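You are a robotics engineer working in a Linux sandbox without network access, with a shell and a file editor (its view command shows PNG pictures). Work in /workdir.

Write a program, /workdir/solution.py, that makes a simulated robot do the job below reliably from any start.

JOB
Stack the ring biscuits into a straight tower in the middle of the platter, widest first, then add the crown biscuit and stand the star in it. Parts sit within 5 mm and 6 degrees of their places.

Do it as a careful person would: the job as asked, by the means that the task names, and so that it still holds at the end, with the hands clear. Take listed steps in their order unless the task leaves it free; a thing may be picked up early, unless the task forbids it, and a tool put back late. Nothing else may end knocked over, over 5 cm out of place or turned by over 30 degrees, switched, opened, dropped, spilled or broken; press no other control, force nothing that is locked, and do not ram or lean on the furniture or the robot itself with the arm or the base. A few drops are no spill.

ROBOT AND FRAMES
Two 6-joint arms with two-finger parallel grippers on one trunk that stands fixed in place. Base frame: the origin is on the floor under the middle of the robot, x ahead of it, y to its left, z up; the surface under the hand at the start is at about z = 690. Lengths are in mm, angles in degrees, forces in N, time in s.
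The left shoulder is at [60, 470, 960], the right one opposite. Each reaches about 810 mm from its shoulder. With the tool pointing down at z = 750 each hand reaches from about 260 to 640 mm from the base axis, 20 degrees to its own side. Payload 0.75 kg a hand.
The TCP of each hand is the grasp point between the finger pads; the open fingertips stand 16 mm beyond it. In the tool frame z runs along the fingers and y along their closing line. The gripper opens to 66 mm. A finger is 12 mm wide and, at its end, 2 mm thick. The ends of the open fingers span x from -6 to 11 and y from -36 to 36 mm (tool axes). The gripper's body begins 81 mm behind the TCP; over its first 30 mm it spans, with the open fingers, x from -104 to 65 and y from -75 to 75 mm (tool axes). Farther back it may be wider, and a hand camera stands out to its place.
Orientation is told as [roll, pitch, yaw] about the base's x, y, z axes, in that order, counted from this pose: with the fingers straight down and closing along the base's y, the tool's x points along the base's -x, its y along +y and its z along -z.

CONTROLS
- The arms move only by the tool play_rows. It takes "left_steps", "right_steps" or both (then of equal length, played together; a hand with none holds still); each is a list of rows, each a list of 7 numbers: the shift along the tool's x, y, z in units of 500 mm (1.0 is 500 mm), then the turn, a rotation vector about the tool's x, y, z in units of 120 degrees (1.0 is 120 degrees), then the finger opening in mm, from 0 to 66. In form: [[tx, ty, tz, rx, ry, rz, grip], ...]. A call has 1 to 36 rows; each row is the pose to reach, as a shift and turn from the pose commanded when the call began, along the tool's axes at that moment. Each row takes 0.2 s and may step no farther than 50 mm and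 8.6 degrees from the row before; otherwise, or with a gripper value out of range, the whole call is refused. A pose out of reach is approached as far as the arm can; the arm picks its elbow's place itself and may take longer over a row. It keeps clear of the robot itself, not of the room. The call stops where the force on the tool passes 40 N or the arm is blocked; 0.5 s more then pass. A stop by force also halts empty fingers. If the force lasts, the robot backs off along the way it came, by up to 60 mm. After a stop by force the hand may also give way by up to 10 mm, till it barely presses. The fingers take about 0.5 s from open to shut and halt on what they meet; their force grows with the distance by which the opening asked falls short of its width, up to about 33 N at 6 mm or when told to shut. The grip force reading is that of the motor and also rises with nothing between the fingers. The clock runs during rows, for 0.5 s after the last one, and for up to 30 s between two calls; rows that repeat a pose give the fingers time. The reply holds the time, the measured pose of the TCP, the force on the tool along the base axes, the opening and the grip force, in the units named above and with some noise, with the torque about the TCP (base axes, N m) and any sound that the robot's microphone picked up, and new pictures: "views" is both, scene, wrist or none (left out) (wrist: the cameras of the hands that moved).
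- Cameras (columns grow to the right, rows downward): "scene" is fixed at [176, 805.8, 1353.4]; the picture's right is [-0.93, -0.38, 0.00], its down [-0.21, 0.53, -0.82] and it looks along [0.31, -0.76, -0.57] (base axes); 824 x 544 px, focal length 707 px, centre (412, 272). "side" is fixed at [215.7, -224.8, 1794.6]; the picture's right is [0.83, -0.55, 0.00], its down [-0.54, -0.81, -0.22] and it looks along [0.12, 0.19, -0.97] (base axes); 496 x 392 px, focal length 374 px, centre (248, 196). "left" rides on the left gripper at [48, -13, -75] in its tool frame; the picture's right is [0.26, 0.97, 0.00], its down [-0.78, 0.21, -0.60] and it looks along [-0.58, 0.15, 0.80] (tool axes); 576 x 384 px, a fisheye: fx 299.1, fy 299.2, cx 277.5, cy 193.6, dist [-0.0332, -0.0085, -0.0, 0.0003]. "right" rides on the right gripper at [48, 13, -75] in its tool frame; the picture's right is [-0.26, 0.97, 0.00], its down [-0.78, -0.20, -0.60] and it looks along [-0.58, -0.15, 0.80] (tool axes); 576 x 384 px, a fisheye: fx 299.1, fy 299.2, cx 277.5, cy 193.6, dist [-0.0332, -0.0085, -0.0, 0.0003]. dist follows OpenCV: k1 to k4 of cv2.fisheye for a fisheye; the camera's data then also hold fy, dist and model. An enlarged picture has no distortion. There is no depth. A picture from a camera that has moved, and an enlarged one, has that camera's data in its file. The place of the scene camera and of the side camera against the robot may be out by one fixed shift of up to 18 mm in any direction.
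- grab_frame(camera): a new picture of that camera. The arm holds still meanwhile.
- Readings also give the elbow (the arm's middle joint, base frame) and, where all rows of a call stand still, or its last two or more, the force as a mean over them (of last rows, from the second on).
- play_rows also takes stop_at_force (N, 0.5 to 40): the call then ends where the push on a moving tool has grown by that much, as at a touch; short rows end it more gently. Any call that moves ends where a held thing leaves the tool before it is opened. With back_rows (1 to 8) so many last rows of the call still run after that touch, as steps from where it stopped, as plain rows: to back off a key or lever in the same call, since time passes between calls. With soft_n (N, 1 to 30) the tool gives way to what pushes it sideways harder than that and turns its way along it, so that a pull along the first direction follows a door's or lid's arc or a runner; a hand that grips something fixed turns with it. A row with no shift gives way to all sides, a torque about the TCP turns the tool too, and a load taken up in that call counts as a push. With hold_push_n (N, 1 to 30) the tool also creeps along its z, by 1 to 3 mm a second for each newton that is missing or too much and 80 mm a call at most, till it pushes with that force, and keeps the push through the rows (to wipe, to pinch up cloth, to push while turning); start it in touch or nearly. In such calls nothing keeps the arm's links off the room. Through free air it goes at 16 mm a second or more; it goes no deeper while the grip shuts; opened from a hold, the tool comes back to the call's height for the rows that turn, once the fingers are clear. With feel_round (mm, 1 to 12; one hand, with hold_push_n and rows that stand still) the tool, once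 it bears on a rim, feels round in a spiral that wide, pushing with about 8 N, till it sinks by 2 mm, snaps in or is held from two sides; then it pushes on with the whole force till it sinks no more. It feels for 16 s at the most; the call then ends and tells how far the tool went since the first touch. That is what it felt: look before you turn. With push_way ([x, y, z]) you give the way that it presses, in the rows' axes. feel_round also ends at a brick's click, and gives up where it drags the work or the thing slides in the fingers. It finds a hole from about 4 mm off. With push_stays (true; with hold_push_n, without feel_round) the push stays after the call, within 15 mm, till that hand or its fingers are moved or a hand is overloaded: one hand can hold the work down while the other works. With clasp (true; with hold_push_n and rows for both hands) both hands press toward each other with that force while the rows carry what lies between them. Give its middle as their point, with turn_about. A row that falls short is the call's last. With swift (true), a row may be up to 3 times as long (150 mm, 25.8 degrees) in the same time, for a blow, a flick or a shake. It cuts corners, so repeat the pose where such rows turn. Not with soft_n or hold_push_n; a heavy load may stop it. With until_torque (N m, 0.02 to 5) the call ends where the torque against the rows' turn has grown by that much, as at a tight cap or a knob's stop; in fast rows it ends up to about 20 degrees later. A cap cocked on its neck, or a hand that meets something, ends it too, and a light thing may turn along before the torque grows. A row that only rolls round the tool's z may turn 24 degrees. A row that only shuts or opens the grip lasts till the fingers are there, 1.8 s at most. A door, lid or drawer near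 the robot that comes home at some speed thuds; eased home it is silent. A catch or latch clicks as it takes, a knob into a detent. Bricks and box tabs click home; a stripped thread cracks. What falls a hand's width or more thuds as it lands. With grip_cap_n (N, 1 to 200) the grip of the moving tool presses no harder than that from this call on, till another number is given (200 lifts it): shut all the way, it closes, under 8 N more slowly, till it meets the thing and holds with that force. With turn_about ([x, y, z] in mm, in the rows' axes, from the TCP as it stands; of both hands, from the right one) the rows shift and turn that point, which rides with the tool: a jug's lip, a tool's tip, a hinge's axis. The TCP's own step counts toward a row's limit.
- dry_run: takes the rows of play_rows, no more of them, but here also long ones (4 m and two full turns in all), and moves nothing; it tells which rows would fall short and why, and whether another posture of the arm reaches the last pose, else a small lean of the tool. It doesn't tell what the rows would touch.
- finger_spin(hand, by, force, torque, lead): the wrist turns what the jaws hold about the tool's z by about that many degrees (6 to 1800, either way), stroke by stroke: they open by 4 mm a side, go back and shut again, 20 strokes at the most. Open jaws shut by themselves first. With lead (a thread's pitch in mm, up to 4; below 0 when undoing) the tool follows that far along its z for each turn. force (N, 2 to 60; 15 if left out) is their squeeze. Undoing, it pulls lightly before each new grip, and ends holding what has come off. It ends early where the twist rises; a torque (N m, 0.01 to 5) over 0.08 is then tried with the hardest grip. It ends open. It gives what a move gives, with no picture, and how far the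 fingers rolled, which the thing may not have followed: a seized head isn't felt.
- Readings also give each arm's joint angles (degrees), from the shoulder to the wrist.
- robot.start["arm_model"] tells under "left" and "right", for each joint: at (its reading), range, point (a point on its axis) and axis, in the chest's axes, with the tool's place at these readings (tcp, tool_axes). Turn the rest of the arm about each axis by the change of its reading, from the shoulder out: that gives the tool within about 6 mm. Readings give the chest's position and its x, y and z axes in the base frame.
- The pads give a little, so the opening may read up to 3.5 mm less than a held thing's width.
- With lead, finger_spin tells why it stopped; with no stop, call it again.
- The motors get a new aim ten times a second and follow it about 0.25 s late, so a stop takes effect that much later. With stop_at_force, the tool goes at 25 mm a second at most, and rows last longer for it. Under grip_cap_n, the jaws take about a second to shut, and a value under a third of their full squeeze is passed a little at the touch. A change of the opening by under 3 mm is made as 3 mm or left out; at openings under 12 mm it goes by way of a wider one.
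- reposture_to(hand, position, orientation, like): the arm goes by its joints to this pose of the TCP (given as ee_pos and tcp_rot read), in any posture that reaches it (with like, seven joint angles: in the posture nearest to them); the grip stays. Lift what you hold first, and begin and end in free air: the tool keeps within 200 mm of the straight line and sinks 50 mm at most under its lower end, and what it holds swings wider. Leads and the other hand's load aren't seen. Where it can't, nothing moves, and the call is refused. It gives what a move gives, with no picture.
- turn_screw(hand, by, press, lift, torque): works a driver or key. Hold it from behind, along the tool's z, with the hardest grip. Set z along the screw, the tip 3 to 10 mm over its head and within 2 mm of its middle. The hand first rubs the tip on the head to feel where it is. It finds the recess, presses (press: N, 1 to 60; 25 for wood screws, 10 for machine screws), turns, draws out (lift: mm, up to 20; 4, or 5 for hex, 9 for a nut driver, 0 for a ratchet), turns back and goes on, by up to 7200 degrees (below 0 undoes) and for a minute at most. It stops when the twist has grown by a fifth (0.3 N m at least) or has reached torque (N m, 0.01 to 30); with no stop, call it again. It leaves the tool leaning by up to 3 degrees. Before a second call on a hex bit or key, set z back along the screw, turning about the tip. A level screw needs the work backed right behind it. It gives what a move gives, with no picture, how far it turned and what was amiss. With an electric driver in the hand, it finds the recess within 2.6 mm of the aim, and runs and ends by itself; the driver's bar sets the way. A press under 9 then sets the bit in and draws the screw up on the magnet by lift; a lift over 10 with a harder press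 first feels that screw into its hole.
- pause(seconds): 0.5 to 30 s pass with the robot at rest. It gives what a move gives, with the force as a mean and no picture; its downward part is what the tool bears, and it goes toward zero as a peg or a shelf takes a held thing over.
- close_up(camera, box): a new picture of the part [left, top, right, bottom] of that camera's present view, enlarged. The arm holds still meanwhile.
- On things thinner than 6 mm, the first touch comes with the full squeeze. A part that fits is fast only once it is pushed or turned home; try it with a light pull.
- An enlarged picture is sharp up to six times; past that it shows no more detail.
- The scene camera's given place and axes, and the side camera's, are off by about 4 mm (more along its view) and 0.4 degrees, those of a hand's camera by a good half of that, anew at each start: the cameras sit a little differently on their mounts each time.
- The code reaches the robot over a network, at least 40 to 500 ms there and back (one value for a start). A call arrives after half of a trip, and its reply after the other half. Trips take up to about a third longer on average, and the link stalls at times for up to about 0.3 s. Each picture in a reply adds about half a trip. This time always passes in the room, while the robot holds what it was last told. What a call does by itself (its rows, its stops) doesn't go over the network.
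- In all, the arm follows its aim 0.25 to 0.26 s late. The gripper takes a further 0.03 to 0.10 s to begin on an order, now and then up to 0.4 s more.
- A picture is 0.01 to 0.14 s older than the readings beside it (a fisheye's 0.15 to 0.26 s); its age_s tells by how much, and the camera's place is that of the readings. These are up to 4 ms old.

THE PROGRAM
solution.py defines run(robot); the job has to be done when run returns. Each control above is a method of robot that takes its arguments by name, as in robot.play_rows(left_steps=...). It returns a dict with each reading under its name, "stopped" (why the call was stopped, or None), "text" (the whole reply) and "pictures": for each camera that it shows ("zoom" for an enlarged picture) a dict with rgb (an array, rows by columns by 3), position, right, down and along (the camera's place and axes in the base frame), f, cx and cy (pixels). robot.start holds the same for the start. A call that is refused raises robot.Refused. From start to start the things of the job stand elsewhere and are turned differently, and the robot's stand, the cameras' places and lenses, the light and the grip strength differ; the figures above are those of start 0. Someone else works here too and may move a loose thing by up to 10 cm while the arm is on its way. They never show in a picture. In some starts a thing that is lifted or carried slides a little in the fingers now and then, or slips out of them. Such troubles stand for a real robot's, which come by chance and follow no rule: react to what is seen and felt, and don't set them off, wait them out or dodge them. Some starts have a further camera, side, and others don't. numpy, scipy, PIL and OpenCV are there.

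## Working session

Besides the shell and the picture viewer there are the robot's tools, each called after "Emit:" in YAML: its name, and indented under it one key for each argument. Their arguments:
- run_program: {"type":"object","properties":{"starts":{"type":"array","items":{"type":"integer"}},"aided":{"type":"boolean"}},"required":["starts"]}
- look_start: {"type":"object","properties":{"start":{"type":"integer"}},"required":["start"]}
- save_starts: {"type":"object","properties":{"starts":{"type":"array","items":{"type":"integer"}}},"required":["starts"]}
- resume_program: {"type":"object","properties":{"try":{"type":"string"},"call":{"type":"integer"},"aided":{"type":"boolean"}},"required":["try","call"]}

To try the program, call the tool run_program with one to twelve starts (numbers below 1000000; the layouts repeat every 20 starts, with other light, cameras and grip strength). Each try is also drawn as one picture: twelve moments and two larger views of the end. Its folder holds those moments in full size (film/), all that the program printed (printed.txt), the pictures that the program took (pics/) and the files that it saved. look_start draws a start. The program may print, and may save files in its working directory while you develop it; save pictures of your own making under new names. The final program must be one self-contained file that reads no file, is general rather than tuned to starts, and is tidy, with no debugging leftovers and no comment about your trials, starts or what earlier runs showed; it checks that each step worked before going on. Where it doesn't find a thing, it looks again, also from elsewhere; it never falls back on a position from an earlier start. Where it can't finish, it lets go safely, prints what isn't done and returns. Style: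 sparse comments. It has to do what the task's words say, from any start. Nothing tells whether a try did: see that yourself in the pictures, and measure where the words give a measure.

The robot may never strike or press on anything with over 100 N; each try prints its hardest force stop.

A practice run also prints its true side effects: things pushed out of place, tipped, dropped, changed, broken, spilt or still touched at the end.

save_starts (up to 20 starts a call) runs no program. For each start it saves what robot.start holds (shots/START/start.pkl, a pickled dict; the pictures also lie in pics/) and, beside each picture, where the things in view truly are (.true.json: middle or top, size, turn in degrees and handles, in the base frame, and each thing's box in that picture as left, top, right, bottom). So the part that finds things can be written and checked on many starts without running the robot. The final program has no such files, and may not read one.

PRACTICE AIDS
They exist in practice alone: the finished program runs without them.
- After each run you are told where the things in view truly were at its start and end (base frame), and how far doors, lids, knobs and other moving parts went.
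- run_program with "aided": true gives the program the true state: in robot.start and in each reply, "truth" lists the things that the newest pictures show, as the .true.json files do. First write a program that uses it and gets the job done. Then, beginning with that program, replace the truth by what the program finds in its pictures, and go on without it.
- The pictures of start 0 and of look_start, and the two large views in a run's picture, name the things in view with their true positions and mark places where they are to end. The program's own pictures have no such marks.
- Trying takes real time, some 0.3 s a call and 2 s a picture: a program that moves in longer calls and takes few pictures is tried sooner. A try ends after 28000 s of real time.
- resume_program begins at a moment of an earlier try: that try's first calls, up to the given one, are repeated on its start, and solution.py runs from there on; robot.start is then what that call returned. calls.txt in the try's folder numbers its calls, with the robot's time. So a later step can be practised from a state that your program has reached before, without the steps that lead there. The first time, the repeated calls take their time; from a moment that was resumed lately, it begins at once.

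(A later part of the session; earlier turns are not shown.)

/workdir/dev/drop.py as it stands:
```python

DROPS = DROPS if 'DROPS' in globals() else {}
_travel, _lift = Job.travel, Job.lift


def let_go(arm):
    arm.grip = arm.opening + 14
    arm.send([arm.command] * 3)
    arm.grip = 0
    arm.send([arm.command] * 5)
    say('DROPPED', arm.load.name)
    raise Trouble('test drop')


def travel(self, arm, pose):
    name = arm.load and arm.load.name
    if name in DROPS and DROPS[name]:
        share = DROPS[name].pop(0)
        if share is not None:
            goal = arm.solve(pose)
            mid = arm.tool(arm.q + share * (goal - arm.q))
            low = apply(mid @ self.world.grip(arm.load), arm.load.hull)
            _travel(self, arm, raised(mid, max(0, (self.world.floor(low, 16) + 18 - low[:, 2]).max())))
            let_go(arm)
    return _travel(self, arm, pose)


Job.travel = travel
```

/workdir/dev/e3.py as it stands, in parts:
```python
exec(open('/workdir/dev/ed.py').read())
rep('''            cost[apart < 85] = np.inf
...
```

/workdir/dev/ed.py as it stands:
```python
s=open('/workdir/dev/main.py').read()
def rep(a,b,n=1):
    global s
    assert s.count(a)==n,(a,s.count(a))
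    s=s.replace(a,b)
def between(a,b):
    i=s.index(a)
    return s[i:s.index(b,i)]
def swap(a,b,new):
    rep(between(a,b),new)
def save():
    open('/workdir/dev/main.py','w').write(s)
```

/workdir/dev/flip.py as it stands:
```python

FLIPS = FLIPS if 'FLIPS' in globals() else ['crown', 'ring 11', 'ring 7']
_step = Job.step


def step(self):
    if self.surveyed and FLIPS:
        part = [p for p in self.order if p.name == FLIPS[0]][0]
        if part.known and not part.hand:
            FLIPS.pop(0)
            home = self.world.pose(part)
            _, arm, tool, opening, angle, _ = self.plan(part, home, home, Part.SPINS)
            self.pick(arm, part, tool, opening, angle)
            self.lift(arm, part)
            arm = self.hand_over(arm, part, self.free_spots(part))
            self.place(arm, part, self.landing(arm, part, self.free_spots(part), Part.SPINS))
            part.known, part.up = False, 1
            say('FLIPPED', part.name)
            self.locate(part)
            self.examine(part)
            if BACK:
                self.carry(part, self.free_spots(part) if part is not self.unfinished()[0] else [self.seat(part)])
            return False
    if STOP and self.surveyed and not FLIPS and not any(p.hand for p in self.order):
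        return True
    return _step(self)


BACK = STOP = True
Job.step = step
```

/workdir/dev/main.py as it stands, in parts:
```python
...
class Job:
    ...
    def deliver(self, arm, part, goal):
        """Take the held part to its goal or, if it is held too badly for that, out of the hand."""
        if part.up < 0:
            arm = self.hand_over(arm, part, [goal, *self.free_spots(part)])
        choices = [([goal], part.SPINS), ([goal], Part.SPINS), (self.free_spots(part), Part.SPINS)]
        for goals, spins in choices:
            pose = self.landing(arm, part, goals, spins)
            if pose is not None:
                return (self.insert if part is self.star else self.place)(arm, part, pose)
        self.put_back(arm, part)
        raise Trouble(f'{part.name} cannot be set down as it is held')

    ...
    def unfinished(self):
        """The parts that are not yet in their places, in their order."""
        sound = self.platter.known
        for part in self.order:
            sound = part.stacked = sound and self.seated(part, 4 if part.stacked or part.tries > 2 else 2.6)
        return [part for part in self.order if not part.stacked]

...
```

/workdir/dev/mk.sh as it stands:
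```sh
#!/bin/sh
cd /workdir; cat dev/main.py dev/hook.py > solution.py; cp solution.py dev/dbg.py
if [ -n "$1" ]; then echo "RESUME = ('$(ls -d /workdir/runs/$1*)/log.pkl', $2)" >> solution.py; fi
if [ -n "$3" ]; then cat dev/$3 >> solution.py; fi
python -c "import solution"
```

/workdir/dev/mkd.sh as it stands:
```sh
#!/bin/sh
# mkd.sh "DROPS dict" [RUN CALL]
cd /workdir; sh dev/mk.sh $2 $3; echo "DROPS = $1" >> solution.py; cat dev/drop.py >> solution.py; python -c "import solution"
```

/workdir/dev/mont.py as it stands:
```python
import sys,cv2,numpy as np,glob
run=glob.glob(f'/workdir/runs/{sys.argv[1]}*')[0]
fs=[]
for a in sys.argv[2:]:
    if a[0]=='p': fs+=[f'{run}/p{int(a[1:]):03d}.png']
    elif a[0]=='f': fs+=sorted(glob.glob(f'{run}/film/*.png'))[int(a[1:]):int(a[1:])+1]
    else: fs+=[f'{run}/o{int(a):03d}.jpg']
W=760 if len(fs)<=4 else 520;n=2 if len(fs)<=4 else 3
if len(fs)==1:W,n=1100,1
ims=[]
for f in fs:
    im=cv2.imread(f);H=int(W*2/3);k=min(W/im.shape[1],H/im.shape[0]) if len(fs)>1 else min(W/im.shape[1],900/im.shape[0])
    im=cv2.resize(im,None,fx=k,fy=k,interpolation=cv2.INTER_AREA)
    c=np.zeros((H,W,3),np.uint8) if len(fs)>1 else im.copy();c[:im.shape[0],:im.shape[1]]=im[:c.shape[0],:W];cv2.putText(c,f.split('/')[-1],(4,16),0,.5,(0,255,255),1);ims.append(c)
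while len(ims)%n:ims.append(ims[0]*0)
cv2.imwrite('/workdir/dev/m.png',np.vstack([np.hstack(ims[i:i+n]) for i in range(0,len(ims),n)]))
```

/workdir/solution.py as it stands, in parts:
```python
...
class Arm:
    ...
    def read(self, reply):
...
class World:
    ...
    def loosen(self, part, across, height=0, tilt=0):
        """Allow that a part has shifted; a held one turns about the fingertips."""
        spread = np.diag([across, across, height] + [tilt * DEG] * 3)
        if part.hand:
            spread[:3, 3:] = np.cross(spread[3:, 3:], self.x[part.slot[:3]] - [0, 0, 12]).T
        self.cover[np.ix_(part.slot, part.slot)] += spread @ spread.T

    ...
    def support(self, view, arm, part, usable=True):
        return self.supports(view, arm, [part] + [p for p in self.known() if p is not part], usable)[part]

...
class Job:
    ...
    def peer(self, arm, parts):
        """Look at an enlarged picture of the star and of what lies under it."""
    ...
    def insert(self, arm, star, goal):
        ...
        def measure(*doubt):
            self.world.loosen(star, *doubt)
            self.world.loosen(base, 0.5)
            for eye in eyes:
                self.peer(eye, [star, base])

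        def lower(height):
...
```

```bash
cd /workdir; grep -E "look" runs/023_start1/dbg.txt | awk -F'[][ ]+' '$2>=138 && $2<=143 || $2>=205 && $2<=210' | cut -c1-130; python dev/mont.py 023 68 70 72 138 140 142 206 208 210 2>&1 | tail -1;  grep -E "PASSED|PLACED" -A1 runs/023_start1/dbg.txt | grep true | cut -c1-150
```

```text
[138   333s]   look right cam [-1.   0.2 -0.2 -0.   0.   0.1] + [] - [] [] 
[140   337s]   look right cam [-0.   0.3  0.2 -0.   0.  -0. ] + [] - [] [] 
[142   341s]   look right cam [ 0.   0.1  0.  -0.   0.  -0. ] + [] - [] [] 
[206   506s]   look right cam [ 0.1  0.4 -0.2 -0.   0.   0. ] + [] - [] [] 
[208   510s]   look right cam [-0.1 -0.1  0.   0.  -0.   0. ] + [] - [] [] 
[210   514s]   look right cam [-0.2 -0.1  0.1  0.  -0.   0. ] + [] - [] [] 
[ 56   109s]     ring 1 known [454.5  32.3 720.2] tilt 0.2 ('true', [459.0, 40.0, 720.0], 0, [714.0, 727.0])
[ 77   174s]     crown known [386.8 116.2 949.4] tilt 127.7 ('true', [391.0, 125.0, 958.0], 56, [927.0, 988.0])
[117   277s]     crown known [447.5 102.9 954.9] tilt 127.2 ('true', [453.0, 109.0, 962.0], 127, [930.0, 993.0])
[127   301s]     crown known [364.7 -54.6 711.2] tilt 0.2 ('true', [370.0, -48.0, 711.0], 0, [702.0, 720.0])
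[147   358s]     ring 11 known [382.7 -94.1 953.3] tilt 123.7 ('true', [388.0, -88.0, 957.0], 55, [930.0, 983.0])
[185   454s]     ring 11 known [381.8 -97.9 947.4] tilt 59.5 ('true', [386.0, -92.0, 949.0], 60, [921.0, 977.0])
[194   473s]     ring 11 known [249.  188.6 708.5] tilt 0.1 ('true', [252.0, 195.0, 708.0], 0, [702.0, 715.0])
[215   533s]     ring 7 known [360.   66.1 961.4] tilt 63.7 ('true', [370.0, 72.0, 960.0], 119, [914.0, 1007.0])
[253   636s]     ring 7 known [330.3 108.1 945. ] tilt 58.3 ('true', [335.0, 115.0, 947.0], 59, [896.0, 999.0])
[262   655s]     ring 7 known [265.7 -94.4 708. ] tilt 0.7 ('true', [271.0, -87.0, 708.0], 0, [702.0, 715.0])
```

View /workdir/dev/m.png

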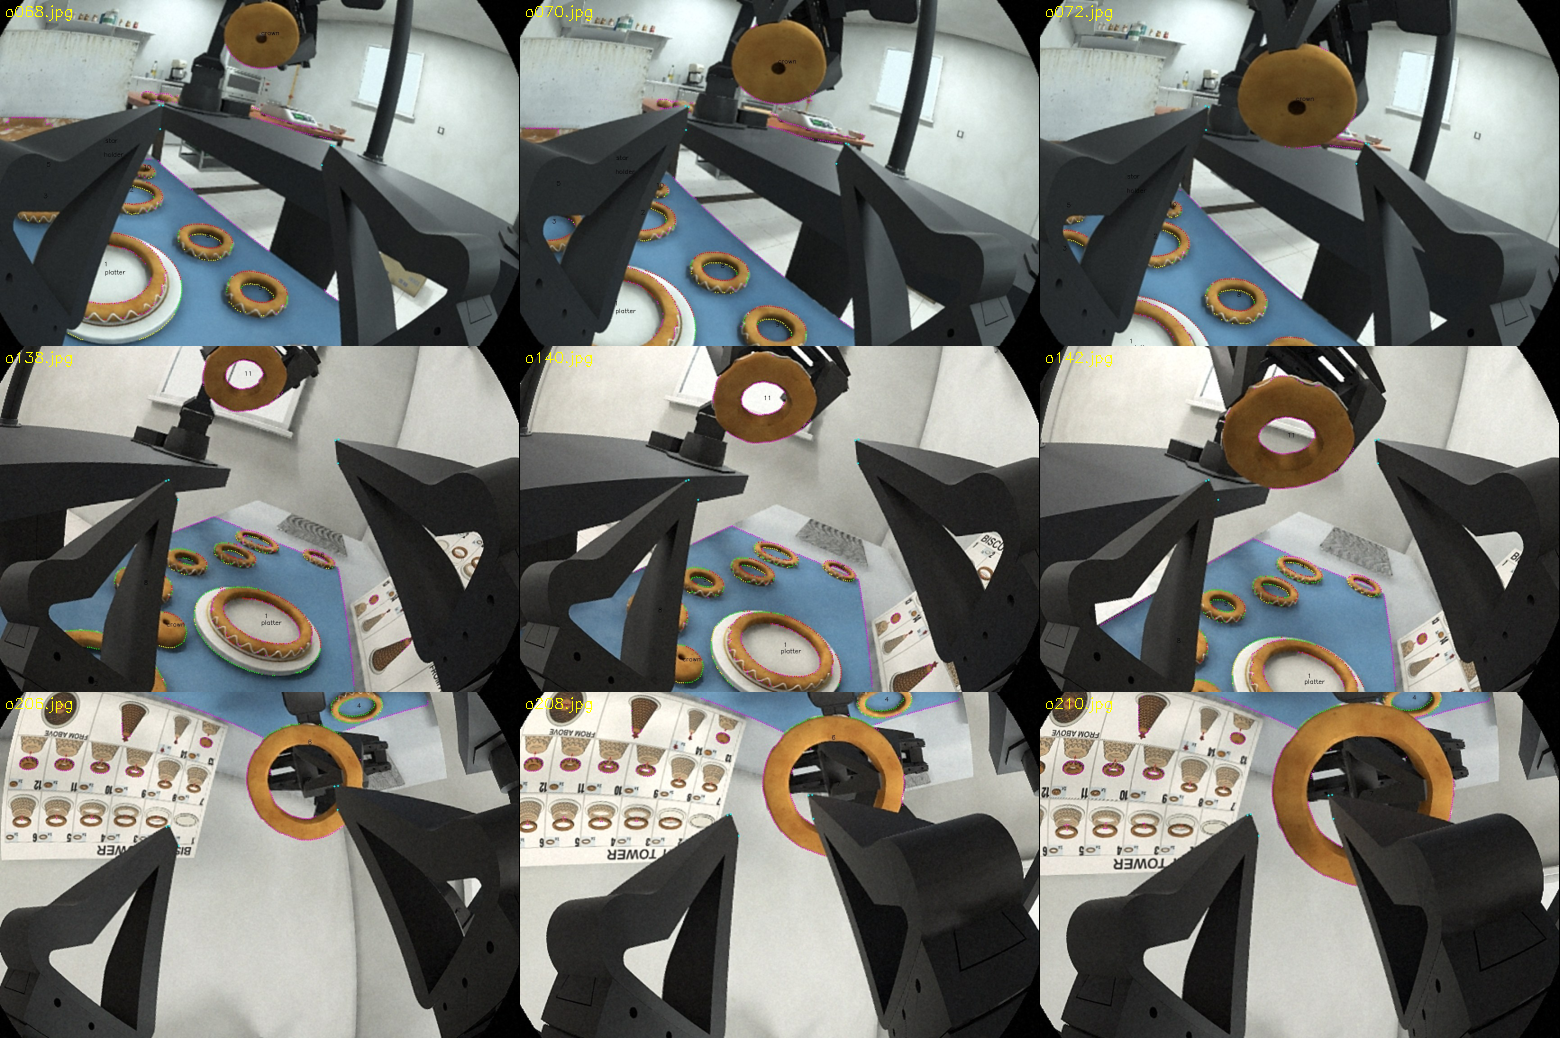

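```bash
cd /workdir; cp dev/main.py dev/main_v7.py; sh dev/mk.sh 022_start106 256; grep -n "^ *25[4-7]\b" runs/022_start106/calls.txt | cut -c1-100
```

```text
254:254 552.7 s reposture_to
255:255 556.5 s play_rows
256:256 556.9 s grab_frame
257:257 560.7 s play_rows
```

Emit:
resume_program:
  try: "022_start106"
  call: 256

```text
start 106: the program ran to its end; ended at 888 s after 157 calls; force stops 0; side effects: none; picture: runs/024_start106/film.png
truly, at the start (base frame, mm): ring biscuit middle [509.0, 130.0, 708.0], turned -90.0 degrees; ring biscuit middle [364.0, -260.0, 708.0], turned -50.0 degrees; ring biscuit middle [524.0, -250.0, 708.0], turned -10.0 degrees; ring biscuit middle [374.0, 275.0, 708.0], turned 30.0 degrees; ring biscuit middle [519.0, -395.0, 708.0], turned 70.0 degrees; ring biscuit middle [592.0, 288.0, 708.0], turned -72.0 degrees; ring biscuit middle [359.0, 135.0, 708.0], turned 150.0 degrees; ring biscuit middle [304.0, -95.0, 708.0], turned -170.0 degrees; ring biscuit middle [309.0, 20.0, 708.0], turned -130.0 degrees; ring biscuit middle [299.0, -370.0, 708.0], turned -90.0 degrees; ring biscuit middle [274.0, 210.0, 708.0], turned -50.0 degrees; crown biscuit middle [274.0, -185.0, 711.0], turned -90.0 degrees; sugar star middle [379.0, -430.0, 737.0], turned -90.0 degrees; cake platter middle [459.0, -60.0, 708.0], turned -90.0 degrees; long blue board middle [409.0, -60.0, 712.0], turned -90.0 degrees; tower leaflet middle [714.0, -33.0, 823.0], turned -89.0 degrees
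truly, at the end (base frame, mm): ring biscuit middle [460.0, -60.0, 720.0], turned -61.0 degrees; ring biscuit middle [459.0, -60.0, 733.0], turned -10.0 degrees; ring biscuit middle [459.0, -61.0, 746.0], turned 9.0 degrees; ring biscuit middle [458.0, -61.0, 759.0], turned 109.0 degrees; ring biscuit middle [459.0, -61.0, 772.0], turned 108.0 degrees; ring biscuit middle [459.0, -60.0, 785.0], turned -73.0 degrees; ring biscuit middle [459.0, -60.0, 798.0], turned -141.0 degrees; ring biscuit middle [459.0, -60.0, 811.0], turned 162.0 degrees; ring biscuit middle [460.0, -60.0, 824.0], turned -139.0 degrees; ring biscuit middle [459.0, -60.0, 837.0], turned -140.0 degrees; ring biscuit middle [461.0, -60.0, 850.0], turned 59.0 degrees; crown biscuit middle [460.0, -60.0, 865.0], turned -93.0 degrees; sugar star middle [460.0, -60.0, 878.0], turned -91.0 degrees; cooling rack middle [520.0, 700.0, 699.0], turned -92.0 degrees; floured tray middle [506.0, -729.0, 707.0], turned -91.0 degrees
[367   801s] TROUBLE the stem did not go in
[413   888s] END cpu 20
```

```bash
cd /workdir; grep -nE "MEET|PASSED|FLIPPED|EXAMINED|vote|TROUBLE|PLACED|PICKED|INSP" runs/024_start106/dbg.txt | grep -v "watch" | cut -c1-200 | tail -62; grep -B32 -A28 "TROUBLE" runs/024_start106/dbg.txt | grep -v "look" | cut -c1-170
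```

```text
7:[261   565s]   vote crown -1.0
11:[263   568s]   vote crown -0.8500000000000001
14:[264   568s] EXAMINED crown -1
30:[272   587s] PICKED crown
32:[272   587s] MEET crown [471.7 -94.5 956.5] [ 21.3 -79.3 -57. ] lean 5 right [ 24.5  56.4  82.6 120.5 103.3  -0.3] [-49.5  41.9  61.5 -38.2  27.9 -34.4]
46:[285   635s] PASSED crown 1
61:[294   653s] PLACED crown
72:[303   676s] INSPECTED
88:[311   693s] PICKED crown
103:[320   710s] PLACED crown
114:[329   733s] INSPECTED
135:[343   766s] PICKED star
176:[367   801s] TROUBLE the stem did not go in
225:[403   857s] PLACED star
236:[412   882s] INSPECTED
[349   777s]   peer right [20.6 31.5 27.8] rel [-0.3  0.  75.2] [ 0.5 -0.3] yaw 90 true [None, None]
[350   782s]   glide right [ 1.   0.3  1.2  0.  -0.4 -0.1] [1.6 0.9 1.7]
[351   782s]   peer left [19.7 24.  44.4] rel [ 1.3  0.1 66.4] [0.1 0.6] yaw 91 true [None, None]
[352   782s]   peer right [21.2 31.8 33.3] rel [ 1.2 -0.1 66.2] [-0.   0.8] yaw 91 true [None, None]
[353   786s]   glide right [ 0.3  0.6  0.7  0.2 -0.1 -0.1] [8.1 8.  0.8]
[354   786s]   peer left [26.7 31.6 38.9] rel [ 0.5  0.4 57.5] [ 0.2 -0.7] yaw 90 true [None, None]
[355   786s]   peer right [20.9 32.9 27.8] rel [ 0.5  0.4 57.3] [ 0.2 -0.6] yaw 90 true [None, None]
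[355   786s]   settle right [ 0.4  0.3  0.3  0.6  0.2 -0.4] [8.1 8.  0.8]
[356   790s]   glide right [ 1.5 -0.2  1.   0.1 -0.  -0. ] [0.7 0.9 2.1]
[357   790s]   peer left [37.5 44.3 61.1] rel [ 1.5 -0.4 48. ] [ 0.2 -0.3] yaw 90 true [None, None]
[358   790s]   peer right [15.2 28.9 33.3] rel [ 0.9 -0.2 48.1] [ 0.  -0.3] yaw 90 true [None, None]
[359   793s]   glide right [ 0.9 -0.5 -1.4  0.  -0.1 -0.2] [1.9 2.  2.5]
[360   793s]   peer left [11.  14.7 44.4] rel [-0.4 -1.3 35.5] [-0.2 -0.1] yaw 91 true [None, None]
[361   793s]   peer right [12.4 33.3 22.2] rel [-0.4 -1.1 35.6] [-0.5  0.1] yaw 90 true [None, None]
[362   797s]   glide right [ 1.8  1.   4.7  0.4 -0.5 -0.1] [1.5 0.2 8.9]
[363   797s]   peer left [ 9.9 13.2 38.9] rel [ 0.6 -0.  30.5] [-0.5 -0.3] yaw 90 true [None, None]
[364   797s]   peer right [13.7 37.2 33.3] rel [ 0.5  0.2 30.5] [-0.7 -0.1] yaw 90 true [None, None]
[365   801s]   glide right [ 1.8  0.8  4.8  0.5 -0.5 -0.2] [-1.1 -1.4  6. ]
[366   801s]   peer left [ 9.5 12.9 33.3] rel [ 0.5 -0.5 30.6] [-0.4 -0.2] yaw 90 true [None, None]
[367   801s]   peer right [13.2 35.9 22.2] rel [ 0.4 -0.3 30.6] [-0.7 -0. ] yaw 90 true [None, None]
[367   801s] TROUBLE the stem did not go in
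[369   807s]   glide left [-0.2  0.4 -1.2 -0.  -0.  -0.1] [-3.3  6.2 -4.3]
[371   811s]   glide right [ 0.3 -0.7 -1.3 -0.5  0.1  0.2] [-0.1 -0.4 -3.7]
[373   814s]   travel right [463.6 -58.7 947.3] [ 0.3 -0.6 -1.1 -0.1 -0.  -0.2]
[374   816s]   travel left [ 303.3   28.8 1051. ] [ 0.7  0.7  1.7 -0.3 -0.  -0.1]
[377   816s]   peer left [55.8 71.2 61.1] rel [-2.3 -1.7 70.7] [ 0.  -0.1] yaw 93 true [None, None]
[378   816s]   peer right [49.4 76.  83.3] rel [-0.6 -2.4 69.4] [ 0.1 -0.3] yaw 92 true [None, None]
[379   820s]   glide right [ 1.  -0.9 -0.2  0.1 -0.1  0.3] [-2.7 -2.7  0.2]
[380   820s]   peer left [61.1 70.3 61.1] rel [ 1.1 -0.4 64.5] [-0.2 -0.1] yaw 91 true [None, None]
[381   820s]   peer right [51.  86.2 83.3] rel [ 1.1 -0.1 64.5] [-0.1 -0.2] yaw 91 true [None, None]
[382   824s]   glide right [ 0.8 -0.6 -0.9  0.1  0.1 -0.2] [2.2 0.4 1.7]
[383   824s]   peer left [66.5 76.9 61.1] rel [ 0.8  0.2 55.7] [-0.  -0.1] yaw 90 true [None, None]
[384   824s]   peer right [50.3 83.1 83.3] rel [ 0.8  0.2 55.7] [ 0.  -0.2] yaw 90 true [None, None]
[385   827s]   settle right [ 0.5 -0.4 -0.9  0.1  0.   0. ] [ 5.1  5.2 -1.2]
[386   829s]   glide right [ 0.9  0.1  1.2  0.1 -0.1  0. ] [1.1 1.  2.4]
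[387   829s]   peer left [70.2 78.3 61.1] rel [ 0.4  0.4 47.8] [-0.6  0.3] yaw 91 true [None, None]
[388   829s]   peer right [40.  81.  72.2] rel [ 0.4  0.1 47.6] [-0.4  0.2] yaw 91 true [None, None]
[389   832s]   glide right [ 0.3  0.7  0.8  0.1 -0.3  0.2] [1.  0.3 2.4]
```

```bash
cd /workdir; sed -n 115,146p runs/024_start106/dbg.txt | cut -c1-190; python dev/mont.py 024 348 349 354 355 366 367 377 378 383
```

```text
[329   733s]   est/true
[330   739s]   travel left [350. 450. 980.] [ 0.7 -0.2  1.   0.2 -0.2 -0.2]
[331   742s]   travel right [ 352.6 -408.6  828.4] [ 0.1 -0.6  0.6 -0.1  0.2 -0.1]
[332   742s]   look right cam [ 0.3  0.2 -0.  -0.  -0.  -0.1] + [] - [] [] 
[333   742s]   look right cam [-0.2 -0.1  0.  -0.   0.  -0. ] + [] - [] [] 
[333   742s]   peer right [80.  80.  88.9] rel [ -78.2 -370.  -114.9] [-0.3  0.1] yaw 90 true [None, None]
[334   746s]   travel right [ 349.9 -436.7  828.4] [ 0.1 -0.5  0.1 -0.2  0.   0. ]
[335   746s]   look right cam [ 0.1  0.1  0.2  0.  -0.   0.1] + [] - [] [] 
[336   746s]   look right cam [-0.  -0.1  0.  -0.   0.  -0. ] + [] - [] [] 
[336   746s]   peer right [75.7 81.6 94.4] rel [ -78.4 -370.1 -115. ] [-0.4  0. ] yaw 90 true [None, None]
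[336   746s] PLAN star 2.4 right lean 20 aside -0 open 30 spin 0 to [463.3 -56.1 889.8]
[337   751s]   travel right [ 384.7 -429.6  819.2] [ 0.3  0.5  0.5 -0.  -0.   0.3]
[338   751s]   look right cam [ 0.1 -0.2 -0.1 -0.1 -0.   0. ] + [] - [] [] 
[339   754s]   glide right [-0.3 -0.  -0.4 -0.  -0.   0.2] [-0.2  0.4  1.1]
[340   754s]   look right cam [ 0.1 -0.   0.1 -0.  -0.  -0.1] + [] - [] [] 
[340   754s]   settle right [-0.1 -0.  -0.4 -0.1  0.   0.1] [-0.2  0.4  1.1]
[341   758s]   glide right [-0.5 -0.3 -0.1 -0.1 -0.1  0. ] [ 0.7 -0.4  2. ]
[341   758s]   settle right [-0.5 -0.3 -0.1 -0.1 -0.1  0. ] [ 0.7 -0.4  2. ]
[342   761s]   grip right 0 6.8 20.6
[343   766s]   glide right [-0.1 -0.4 -0.6 -0.2  0.   0.3] [-0.8  0.4 -5. ]
[343   766s] PICKED star
[343   766s]     star known [ 384.6 -426.7  799.2] tilt 0.5 
[344   772s]   travel right [462.7 -59.8 947.7] [-0.4 -0.6 -0.4 -0.2 -0.1  0.2]
[345   777s]   travel left [ 302.9   28.  1050.9] [-0.6 -1.2  0.3 -0.  -0.1 -0.1]
[346   777s]   look left cam [-0.   0.   0.3 -0.1 -0.1  0. ] + [] - [] [] 
[347   777s]   look right cam [ 0.1  0.4  0.3  0.1 -0.1 -0. ] + [] - [] [] 
[348   777s]   look left cam [-0.1 -0.2 -0.2  0.   0.  -0.1] + [] - [] [] 
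[348   777s]   peer left [18.4 24.2 38.9] rel [-0.2 -0.  75.4] [ 0.2 -0.4] yaw 91 true [None, None]
[349   777s]   look right cam [ 0.1  0.1 -0.1  0.   0.  -0. ] + [] - [] [] 
[349   777s]   peer right [20.6 31.5 27.8] rel [-0.3  0.  75.2] [ 0.5 -0.3] yaw 90 true [None, None]
[350   782s]   glide right [ 1.   0.3  1.2  0.  -0.4 -0.1] [1.6 0.9 1.7]
[351   782s]   look left cam [ 0.  -0.1  0.  -0.  -0.  -0. ] + [] - [] [] 
```

View /workdir/dev/m.png

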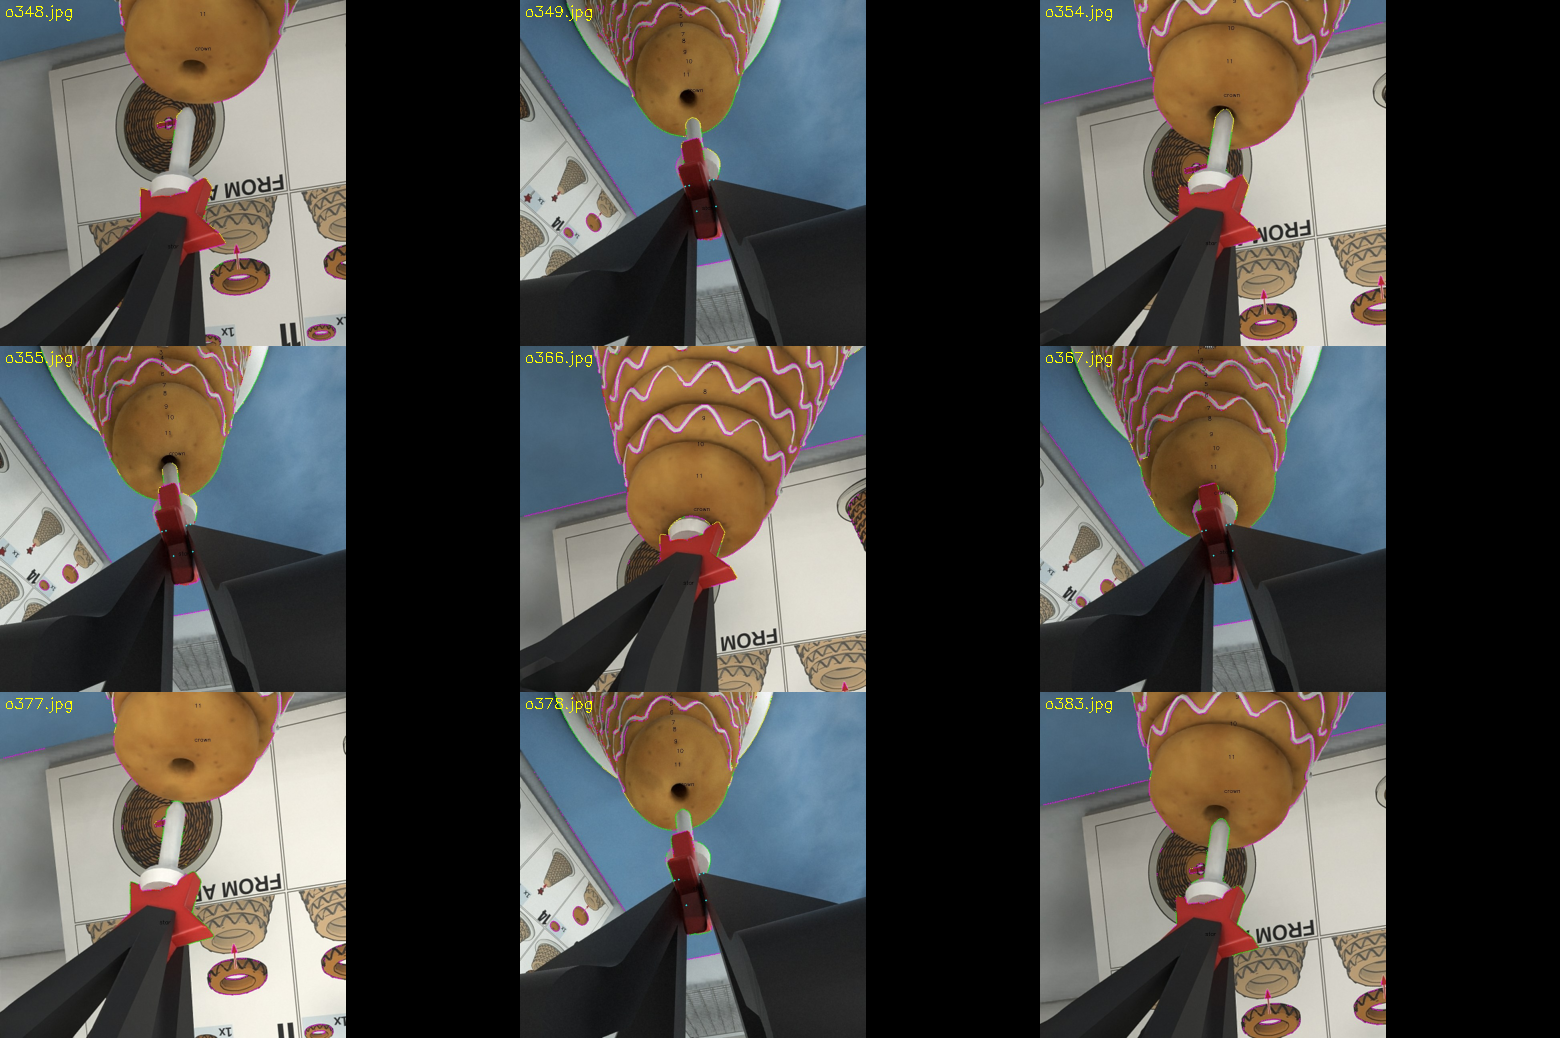

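```bash
cd /workdir/dev; python - <<'EOF'
exec(open('/workdir/dev/ed.py').read())
rep("""            self.world.loosen(star, *doubt)
            self.world.loosen(base, 0.5)
            for eye in eyes:
                self.peer(eye, [star, base])
""","""            for spread in (doubt, (5, 5, 8)):
                self.world.loosen(star, *spread)
                self.world.loosen(base, 0.5)
                if max(self.world.support(self.peer(eye, [star, base]), eye, star)[1] for eye in eyes) > 0.55:
                    break
""")
save()
EOF
cd ..; sh dev/mk.sh; echo "FLIPS=['ring 1','ring 2','ring 4','ring 10','crown']" >> solution.py; cat dev/flip.py >> solution.py; python -c "import solution"
```

```text
(no output)
```

Emit:
run_program:
  starts: [3,24,32]
  aided: true

```text
start 3: the program ran to its end; ended at 552 s after 214 calls; force stops 0; side effects: none; picture: runs/025_start3/film.png
truly, at the start (base frame, mm): ring biscuit middle [609.0, 180.0, 708.0], turned -90.0 degrees; ring biscuit middle [464.0, -210.0, 708.0], turned -50.0 degrees; ring biscuit middle [624.0, -200.0, 708.0], turned -10.0 degrees; ring biscuit middle [504.0, 341.0, 708.0], turned -27.0 degrees; ring biscuit middle [619.0, -345.0, 708.0], turned 70.0 degrees; ring biscuit middle [655.0, 371.0, 708.0], turned 25.0 degrees; ring biscuit middle [459.0, 185.0, 708.0], turned 150.0 degrees; ring biscuit middle [404.0, -45.0, 708.0], turned -170.0 degrees; ring biscuit middle [409.0, 70.0, 708.0], turned -130.0 degrees; ring biscuit middle [399.0, -320.0, 708.0], turned -90.0 degrees; ring biscuit middle [374.0, 260.0, 708.0], turned -50.0 degrees; crown biscuit middle [374.0, -135.0, 711.0], turned -90.0 degrees; sugar star middle [479.0, -380.0, 737.0], turned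 -90.0 degrees; long blue board middle [509.0, -10.0, 712.0], turned -90.0 degrees; cake platter middle [559.0, -10.0, 708.0], turned -90.0 degrees
truly, at the end (base frame, mm): ring biscuit middle [559.0, -13.0, 720.0], turned -48.0 degrees; ring biscuit middle [471.0, -218.0, 708.0], turned -26.0 degrees; ring biscuit middle [624.0, -200.0, 708.0], turned -10.0 degrees; ring biscuit middle [503.0, 340.0, 708.0], turned -25.0 degrees; ring biscuit middle [619.0, -345.0, 708.0], turned 70.0 degrees; ring biscuit middle [655.0, 371.0, 708.0], turned 25.0 degrees; ring biscuit middle [459.0, 185.0, 708.0], turned 150.0 degrees; ring biscuit middle [404.0, -45.0, 708.0], turned -170.0 degrees; ring biscuit middle [409.0, 70.0, 708.0], turned -130.0 degrees; ring biscuit middle [399.0, -320.0, 708.0], turned -90.0 degrees; ring biscuit middle [374.0, 260.0, 708.0], turned -50.0 degrees; crown biscuit middle [374.0, -135.0, 711.0], turned -90.0 degrees; sugar star middle [479.0, -380.0, 737.0], turned -90.0 degrees; floured tray middle [612.0, -679.0, 707.0], turned -89.0 degrees
Stopped: ring 4 cannot be turned over. Not in place: ring 2, ring 3, ring 4, ring 5, ring 6, ring 7, ring 8, ring 9, ring 10, ring 11, crown, star
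[214   552s] END cpu 24

start 24: the program ran to its end; ended at 774 s after 339 calls; force stops 0; side effects: none; picture: runs/025_start24/film.png
truly, at the start (base frame, mm): ring biscuit middle [459.0, 130.0, 708.0], turned -90.0 degrees; ring biscuit middle [314.0, -260.0, 708.0], turned -50.0 degrees; ring biscuit middle [474.0, -250.0, 708.0], turned -10.0 degrees; ring biscuit middle [387.0, 300.0, 708.0], turned -30.0 degrees; ring biscuit middle [469.0, -395.0, 708.0], turned 70.0 degrees; ring biscuit middle [544.0, 315.0, 708.0], turned 160.0 degrees; ring biscuit middle [309.0, 135.0, 708.0], turned 150.0 degrees; ring biscuit middle [254.0, -95.0, 708.0], turned -170.0 degrees; ring biscuit middle [259.0, 20.0, 708.0], turned -130.0 degrees; ring biscuit middle [249.0, -370.0, 708.0], turned -90.0 degrees; ring biscuit middle [224.0, 210.0, 708.0], turned -50.0 degrees; crown biscuit middle [224.0, -185.0, 711.0], turned -90.0 degrees; sugar star middle [329.0, -430.0, 737.0], turned -90.0 degrees; cake platter middle [409.0, -60.0, 708.0], turned -90.0 degrees; long blue board middle [359.0, -60.0, 712.0], turned -90.0 degrees; tower leaflet middle [671.0, -59.0, 823.0], turned -91.0 degrees
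truly, at the end (base frame, mm): ring biscuit middle [410.0, -62.0, 720.0], turned -6.0 degrees; ring biscuit middle [411.0, -60.0, 733.0], turned -99.0 degrees; ring biscuit middle [474.0, -250.0, 708.0], turned -10.0 degrees; ring biscuit middle [479.0, 82.0, 708.0], turned -107.0 degrees; ring biscuit middle [469.0, -395.0, 708.0], turned 70.0 degrees; ring biscuit middle [544.0, 315.0, 708.0], turned 160.0 degrees; ring biscuit middle [309.0, 135.0, 708.0], turned 150.0 degrees; ring biscuit middle [254.0, -95.0, 708.0], turned -170.0 degrees; ring biscuit middle [259.0, 20.0, 708.0], turned -130.0 degrees; ring biscuit middle [316.0, -328.0, 708.0], turned -89.0 degrees; ring biscuit middle [224.0, 210.0, 708.0], turned -50.0 degrees; crown biscuit middle [309.0, -169.0, 711.0], turned -70.0 degrees; sugar star middle [329.0, -430.0, 737.0], turned -90.0 degrees; cooling rack middle [470.0, 700.0, 699.0], turned -92.0 degrees; floured tray middle [464.0, -713.0, 707.0], turned -93.0 degrees
[ 47    84s] TROUBLE the left arm stopped: stopped in row 11 (left hand): the held thing left the tool; the commanded pose is now the measured one
[267   607s] TROUBLE ring 10 has moved
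[339   774s] END cpu 47

start 32: the program ran to its end; ended at 130 s after 71 calls; force stops 0; side effects: none; picture: runs/025_start32/film.png
truly, at the start (base frame, mm): ring biscuit middle [609.0, 280.0, 708.0], turned -90.0 degrees; ring biscuit middle [464.0, -110.0, 708.0], turned -50.0 degrees; ring biscuit middle [624.0, -100.0, 708.0], turned -10.0 degrees; ring biscuit middle [474.0, 425.0, 708.0], turned 30.0 degrees; ring biscuit middle [619.0, -245.0, 708.0], turned 70.0 degrees; ring biscuit middle [648.0, 499.0, 708.0], turned 112.0 degrees; ring biscuit middle [459.0, 285.0, 708.0], turned 150.0 degrees; ring biscuit middle [404.0, 55.0, 708.0], turned -170.0 degrees; ring biscuit middle [409.0, 170.0, 708.0], turned -130.0 degrees; ring biscuit middle [399.0, -220.0, 708.0], turned -90.0 degrees; ring biscuit middle [374.0, 360.0, 708.0], turned -50.0 degrees; crown biscuit middle [374.0, -35.0, 711.0], turned -90.0 degrees; sugar star middle [479.0, -280.0, 737.0], turned -90.0 degrees; long blue board middle [509.0, 90.0, 712.0], turned -90.0 degrees; cake platter middle [559.0, 90.0, 708.0], turned -90.0 degrees
truly, at the end (base frame, mm): ring biscuit middle [559.0, 88.0, 720.0], turned -79.0 degrees; ring biscuit middle [464.0, -110.0, 708.0], turned -50.0 degrees; ring biscuit middle [624.0, -100.0, 708.0], turned -10.0 degrees; ring biscuit middle [474.0, 425.0, 708.0], turned 30.0 degrees; ring biscuit middle [619.0, -245.0, 708.0], turned 70.0 degrees; ring biscuit middle [648.0, 499.0, 708.0], turned 112.0 degrees; ring biscuit middle [459.0, 285.0, 708.0], turned 150.0 degrees; ring biscuit middle [404.0, 55.0, 708.0], turned -170.0 degrees; ring biscuit middle [409.0, 170.0, 708.0], turned -130.0 degrees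; ring biscuit middle [399.0, -220.0, 708.0], turned -90.0 degrees; ring biscuit middle [374.0, 360.0, 708.0], turned -50.0 degrees; crown biscuit middle [374.0, -35.0, 711.0], turned -90.0 degrees; sugar star middle [479.0, -280.0, 737.0], turned -90.0 degrees; floured tray middle [608.0, -584.0, 707.0], turned -91.0 degrees
Stopped: ring 1 cannot be turned over. Not in place: ring 1, ring 2, ring 3, ring 4, ring 5, ring 6, ring 7, ring 8, ring 9, ring 10, ring 11, crown, star
[ 71   130s] END cpu 7
```

```bash
cd /workdir; for s in 3 24; do grep -E "MEET|PASSED|FLIPPED|EXAMINED|vote|TROUBLE" runs/025_start$s/dbg.txt | cut -c1-170 | sed 's/\(\.[0-9][0-9]\)[0-9]*/\1/' | awk '/vote/{printf "%s ", $NF; next}{print}'; done;  grep -E "PASSED|PLACED|EXAM" -A1 runs/025_start24/dbg.txt | grep true | cut -c1-150
```

```text
[ 64   145s] MEET ring 1 [360.  -56.  934.4] [  9.4 -81.9 -56.5] lean 10 right [30.3 41.5 94.8 99.8 74.4 45.4] [-53.   29.2  77.  -32.2  28.6 -70.2]
[ 77   194s] PASSED ring 1 -1
[ 86   214s] FLIPPED ring 1
-0.79 -1.0 [ 93   225s] EXAMINED ring 1 -1
[102   245s] MEET ring 1 [512.  -24.4 920.9] [ 7.7 97.5 20.7] lean 35 left [-39.   42.3  59.9 -44.2  30.4 -60.4] [33.4 36.2 85.8 79.1 52.9 78.7]
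[115   289s] PASSED ring 1 1
[139   343s] MEET ring 2 [307.7 -27.1 952.8] [ 68.4 -53.6 -49.5] lean 5 right [ 39.2  52.1  89.5  90.2 111.9  29.1] [-72.5  17.3  96.4  68.3  26.7  28.1]
[152   391s] PASSED ring 2 -1
[162   416s] FLIPPED ring 2
-0.84 -1.0 [169   427s] EXAMINED ring 2 -1
[178   447s] MEET ring 2 [474.2  58.8 917.6] [ 24.   82.8 -50.6] lean 5 left [-22.3  53.7  66.4 -94.8  75.  -41.1] [47.4 42.7 60.1 38.8 27.2 48. ]
[191   494s] PASSED ring 2 1
[ 47    84s] TROUBLE the left arm stopped: stopped in row 11 (left hand): the held thing left the tool; the commanded pose is now the measured one
[ 64   123s] MEET ring 1 [459.9 -76.2 930.3] [-7.  80.8 58.6] lean 40 left [-50.2  40.2  60.1 -38.9  31.3 -22.3] [ 23.9  36.  100.2  95.2  80.2  53.9]
[ 77   161s] PASSED ring 1 -1
[ 87   183s] FLIPPED ring 1
-1.0 -0.70 [ 95   199s] EXAMINED ring 1 -1
[103   214s] MEET ring 1 [444.8  89.2 954.3] [ 53.   69.1 -49.2] lean -10 left [-22.1  52.8  83.2 -93.  108.5 -33.4] [ 51.3  37.7  63.1  -3.8  27.5 -14.7]
[116   255s] PASSED ring 1 1
[134   287s] MEET ring 2 [460.2  68.7 943.8] [-32.9 -78.6  52.3] lean 10 right [49.1 38.6 61.6 37.8 27.7 39.5] [ -25.5   53.4   87.3 -106.8  103.6  -34.7]
[146   325s] PASSED ring 2 -1
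[156   345s] FLIPPED ring 2
-1.0 -0.84 [163   354s] EXAMINED ring 2 -1
[171   368s] MEET ring 2 [334.2 102.2 931.7] [ 48.2  62.4 -61.6] lean -10 left [ -26.3   49.9   94.6 -109.   111.1   10.5] [ 61.3  30.3  79.3 -11.2  28.3  17.9]
[184   411s] PASSED ring 2 1
[202   446s] MEET ring 4 [335.9 -92.9 964.9] [-63.4  60.8  47.9] lean 10 left [-73.4  29.2  77.6  63.1  30.7  35.2] [ 28.5  45.6  99.6  90.2 112.7  18.6]
[215   489s] PASSED ring 4 -1
[225   510s] FLIPPED ring 4
-1.0 -1.0 [232   520s] EXAMINED ring 4 -1
[240   536s] MEET ring 4 [366.5  77.1 958.5] [-32.  -69.7  64.2] lean 15 right [62.5 29.4 73.4  5.5 27.4 44.4] [ -31.1   45.4  108.  -109.5  107.8  -18.3]
[252   576s] PASSED ring 4 1
[267   607s] TROUBLE ring 10 has moved
[279   627s] MEET crown [312.2  99.5 936. ] [-56.2 -75.1  34.8] lean 5 right [64.7 29.4 80.   7.6 26.9 24.8] [-29.4  45.6 102.7 -97.1 105.8  28.1]
[291   665s] PASSED crown -1
[300   684s] FLIPPED crown
-0.85 -0.85 [307   693s] EXAMINED crown -1
[316   710s] MEET crown [392.8 105.1 964.9] [ 33.7  68.4 -64.7] lean 0 left [ -26.7   51.    94.4 -113.9  111.2  -10.9] [58.6 34.  70.3  9.  25.6 16.8]
[329   753s] PASSED crown 1
[ 77   161s]     ring 1 known [460.3 -78.  929.8] tilt 126.4 ('true', [461.0, -74.0, 935.0], 55, [855.0, 1014.0])
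[ 95   199s]     ring 1 known [447.9 113.3 709.1] tilt 0.4 ('true', [451.0, 115.0, 708.0], 180, [702.0, 715.0])
[116   255s]     ring 1 known [443.   90.1 949. ] tilt 61.8 ('true', [448.0, 91.0, 947.0], 60, [876.0, 1019.0])
[125   272s]     ring 1 known [407.1 -62.9 720.1] tilt 0.2 ('true', [410.0, -62.0, 720.0], 0, [714.0, 727.0])
[146   325s]     ring 2 known [459.4  73.4 943.6] tilt 121.8 ('true', [462.0, 73.0, 945.0], 59, [876.0, 1013.0])
[163   354s]     ring 2 known [444.  158.3 709.1] tilt 0.4 ('true', [447.0, 160.0, 708.0], 180, [702.0, 715.0])
[184   411s]     ring 2 known [335.5 102.4 927.9] tilt 53.5 ('true', [339.0, 102.0, 926.0], 52, [859.0, 994.0])
[193   427s]     ring 2 known [408.  -61.5 733.2] tilt 0.3 ('true', [411.0, -60.0, 733.0], 0, [727.0, 740.0])
[215   489s]     ring 4 known [336.1 -95.8 962.5] tilt 117.5 ('true', [336.0, -97.0, 965.0], 65, [898.0, 1032.0])
[232   520s]     ring 4 known [ 327.4 -209.1  709.2] tilt 0.3 ('true', [331.0, -207.0, 708.0], 180, [702.0, 715.0])
[252   576s]     ring 4 known [367.5  78.  959. ] tilt 130.2 ('true', [369.0, 79.0, 960.0], 130, [905.0, 1015.0])
[262   596s]     ring 4 known [475.8  80.4 708.3] tilt 0.1 ('true', [479.0, 82.0, 708.0], 0, [702.0, 715.0])
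[291   665s]     crown known [313.7 100.3 939.5] tilt 110.0 ('true', [315.0, 102.0, 944.0], 70, [911.0, 977.0])
[307   693s]     crown known [373.   78.9 712.3] tilt 0.2 ('true', [377.0, 80.0, 711.0], 180, [702.0, 720.0])
[329   753s]     crown known [391.6 103.7 964.1] tilt 50.2 ('true', [394.0, 107.0, 964.0], 50, [933.0, 994.0])
[338   770s]     crown known [ 305.8 -170.2  711.1] tilt 0.0 ('true', [309.0, -169.0, 711.0], 0, [702.0, 720.0])
```

```bash
cd /workdir/dev; python - <<'EOF'
exec(open('/workdir/dev/ed.py').read())
rep("        if part.up < 0:\n            arm = self.hand_over","        if part.up < 0 and part is self.unfinished()[0]:\n            arm = self.hand_over")
save()
EOF
cp main.py main_v7.py; cd ..; sh dev/mkd.sh "{'ring 9':[0.93],'crown':[0.8],'star':[0.5]}"
```

```text
(no output)
```

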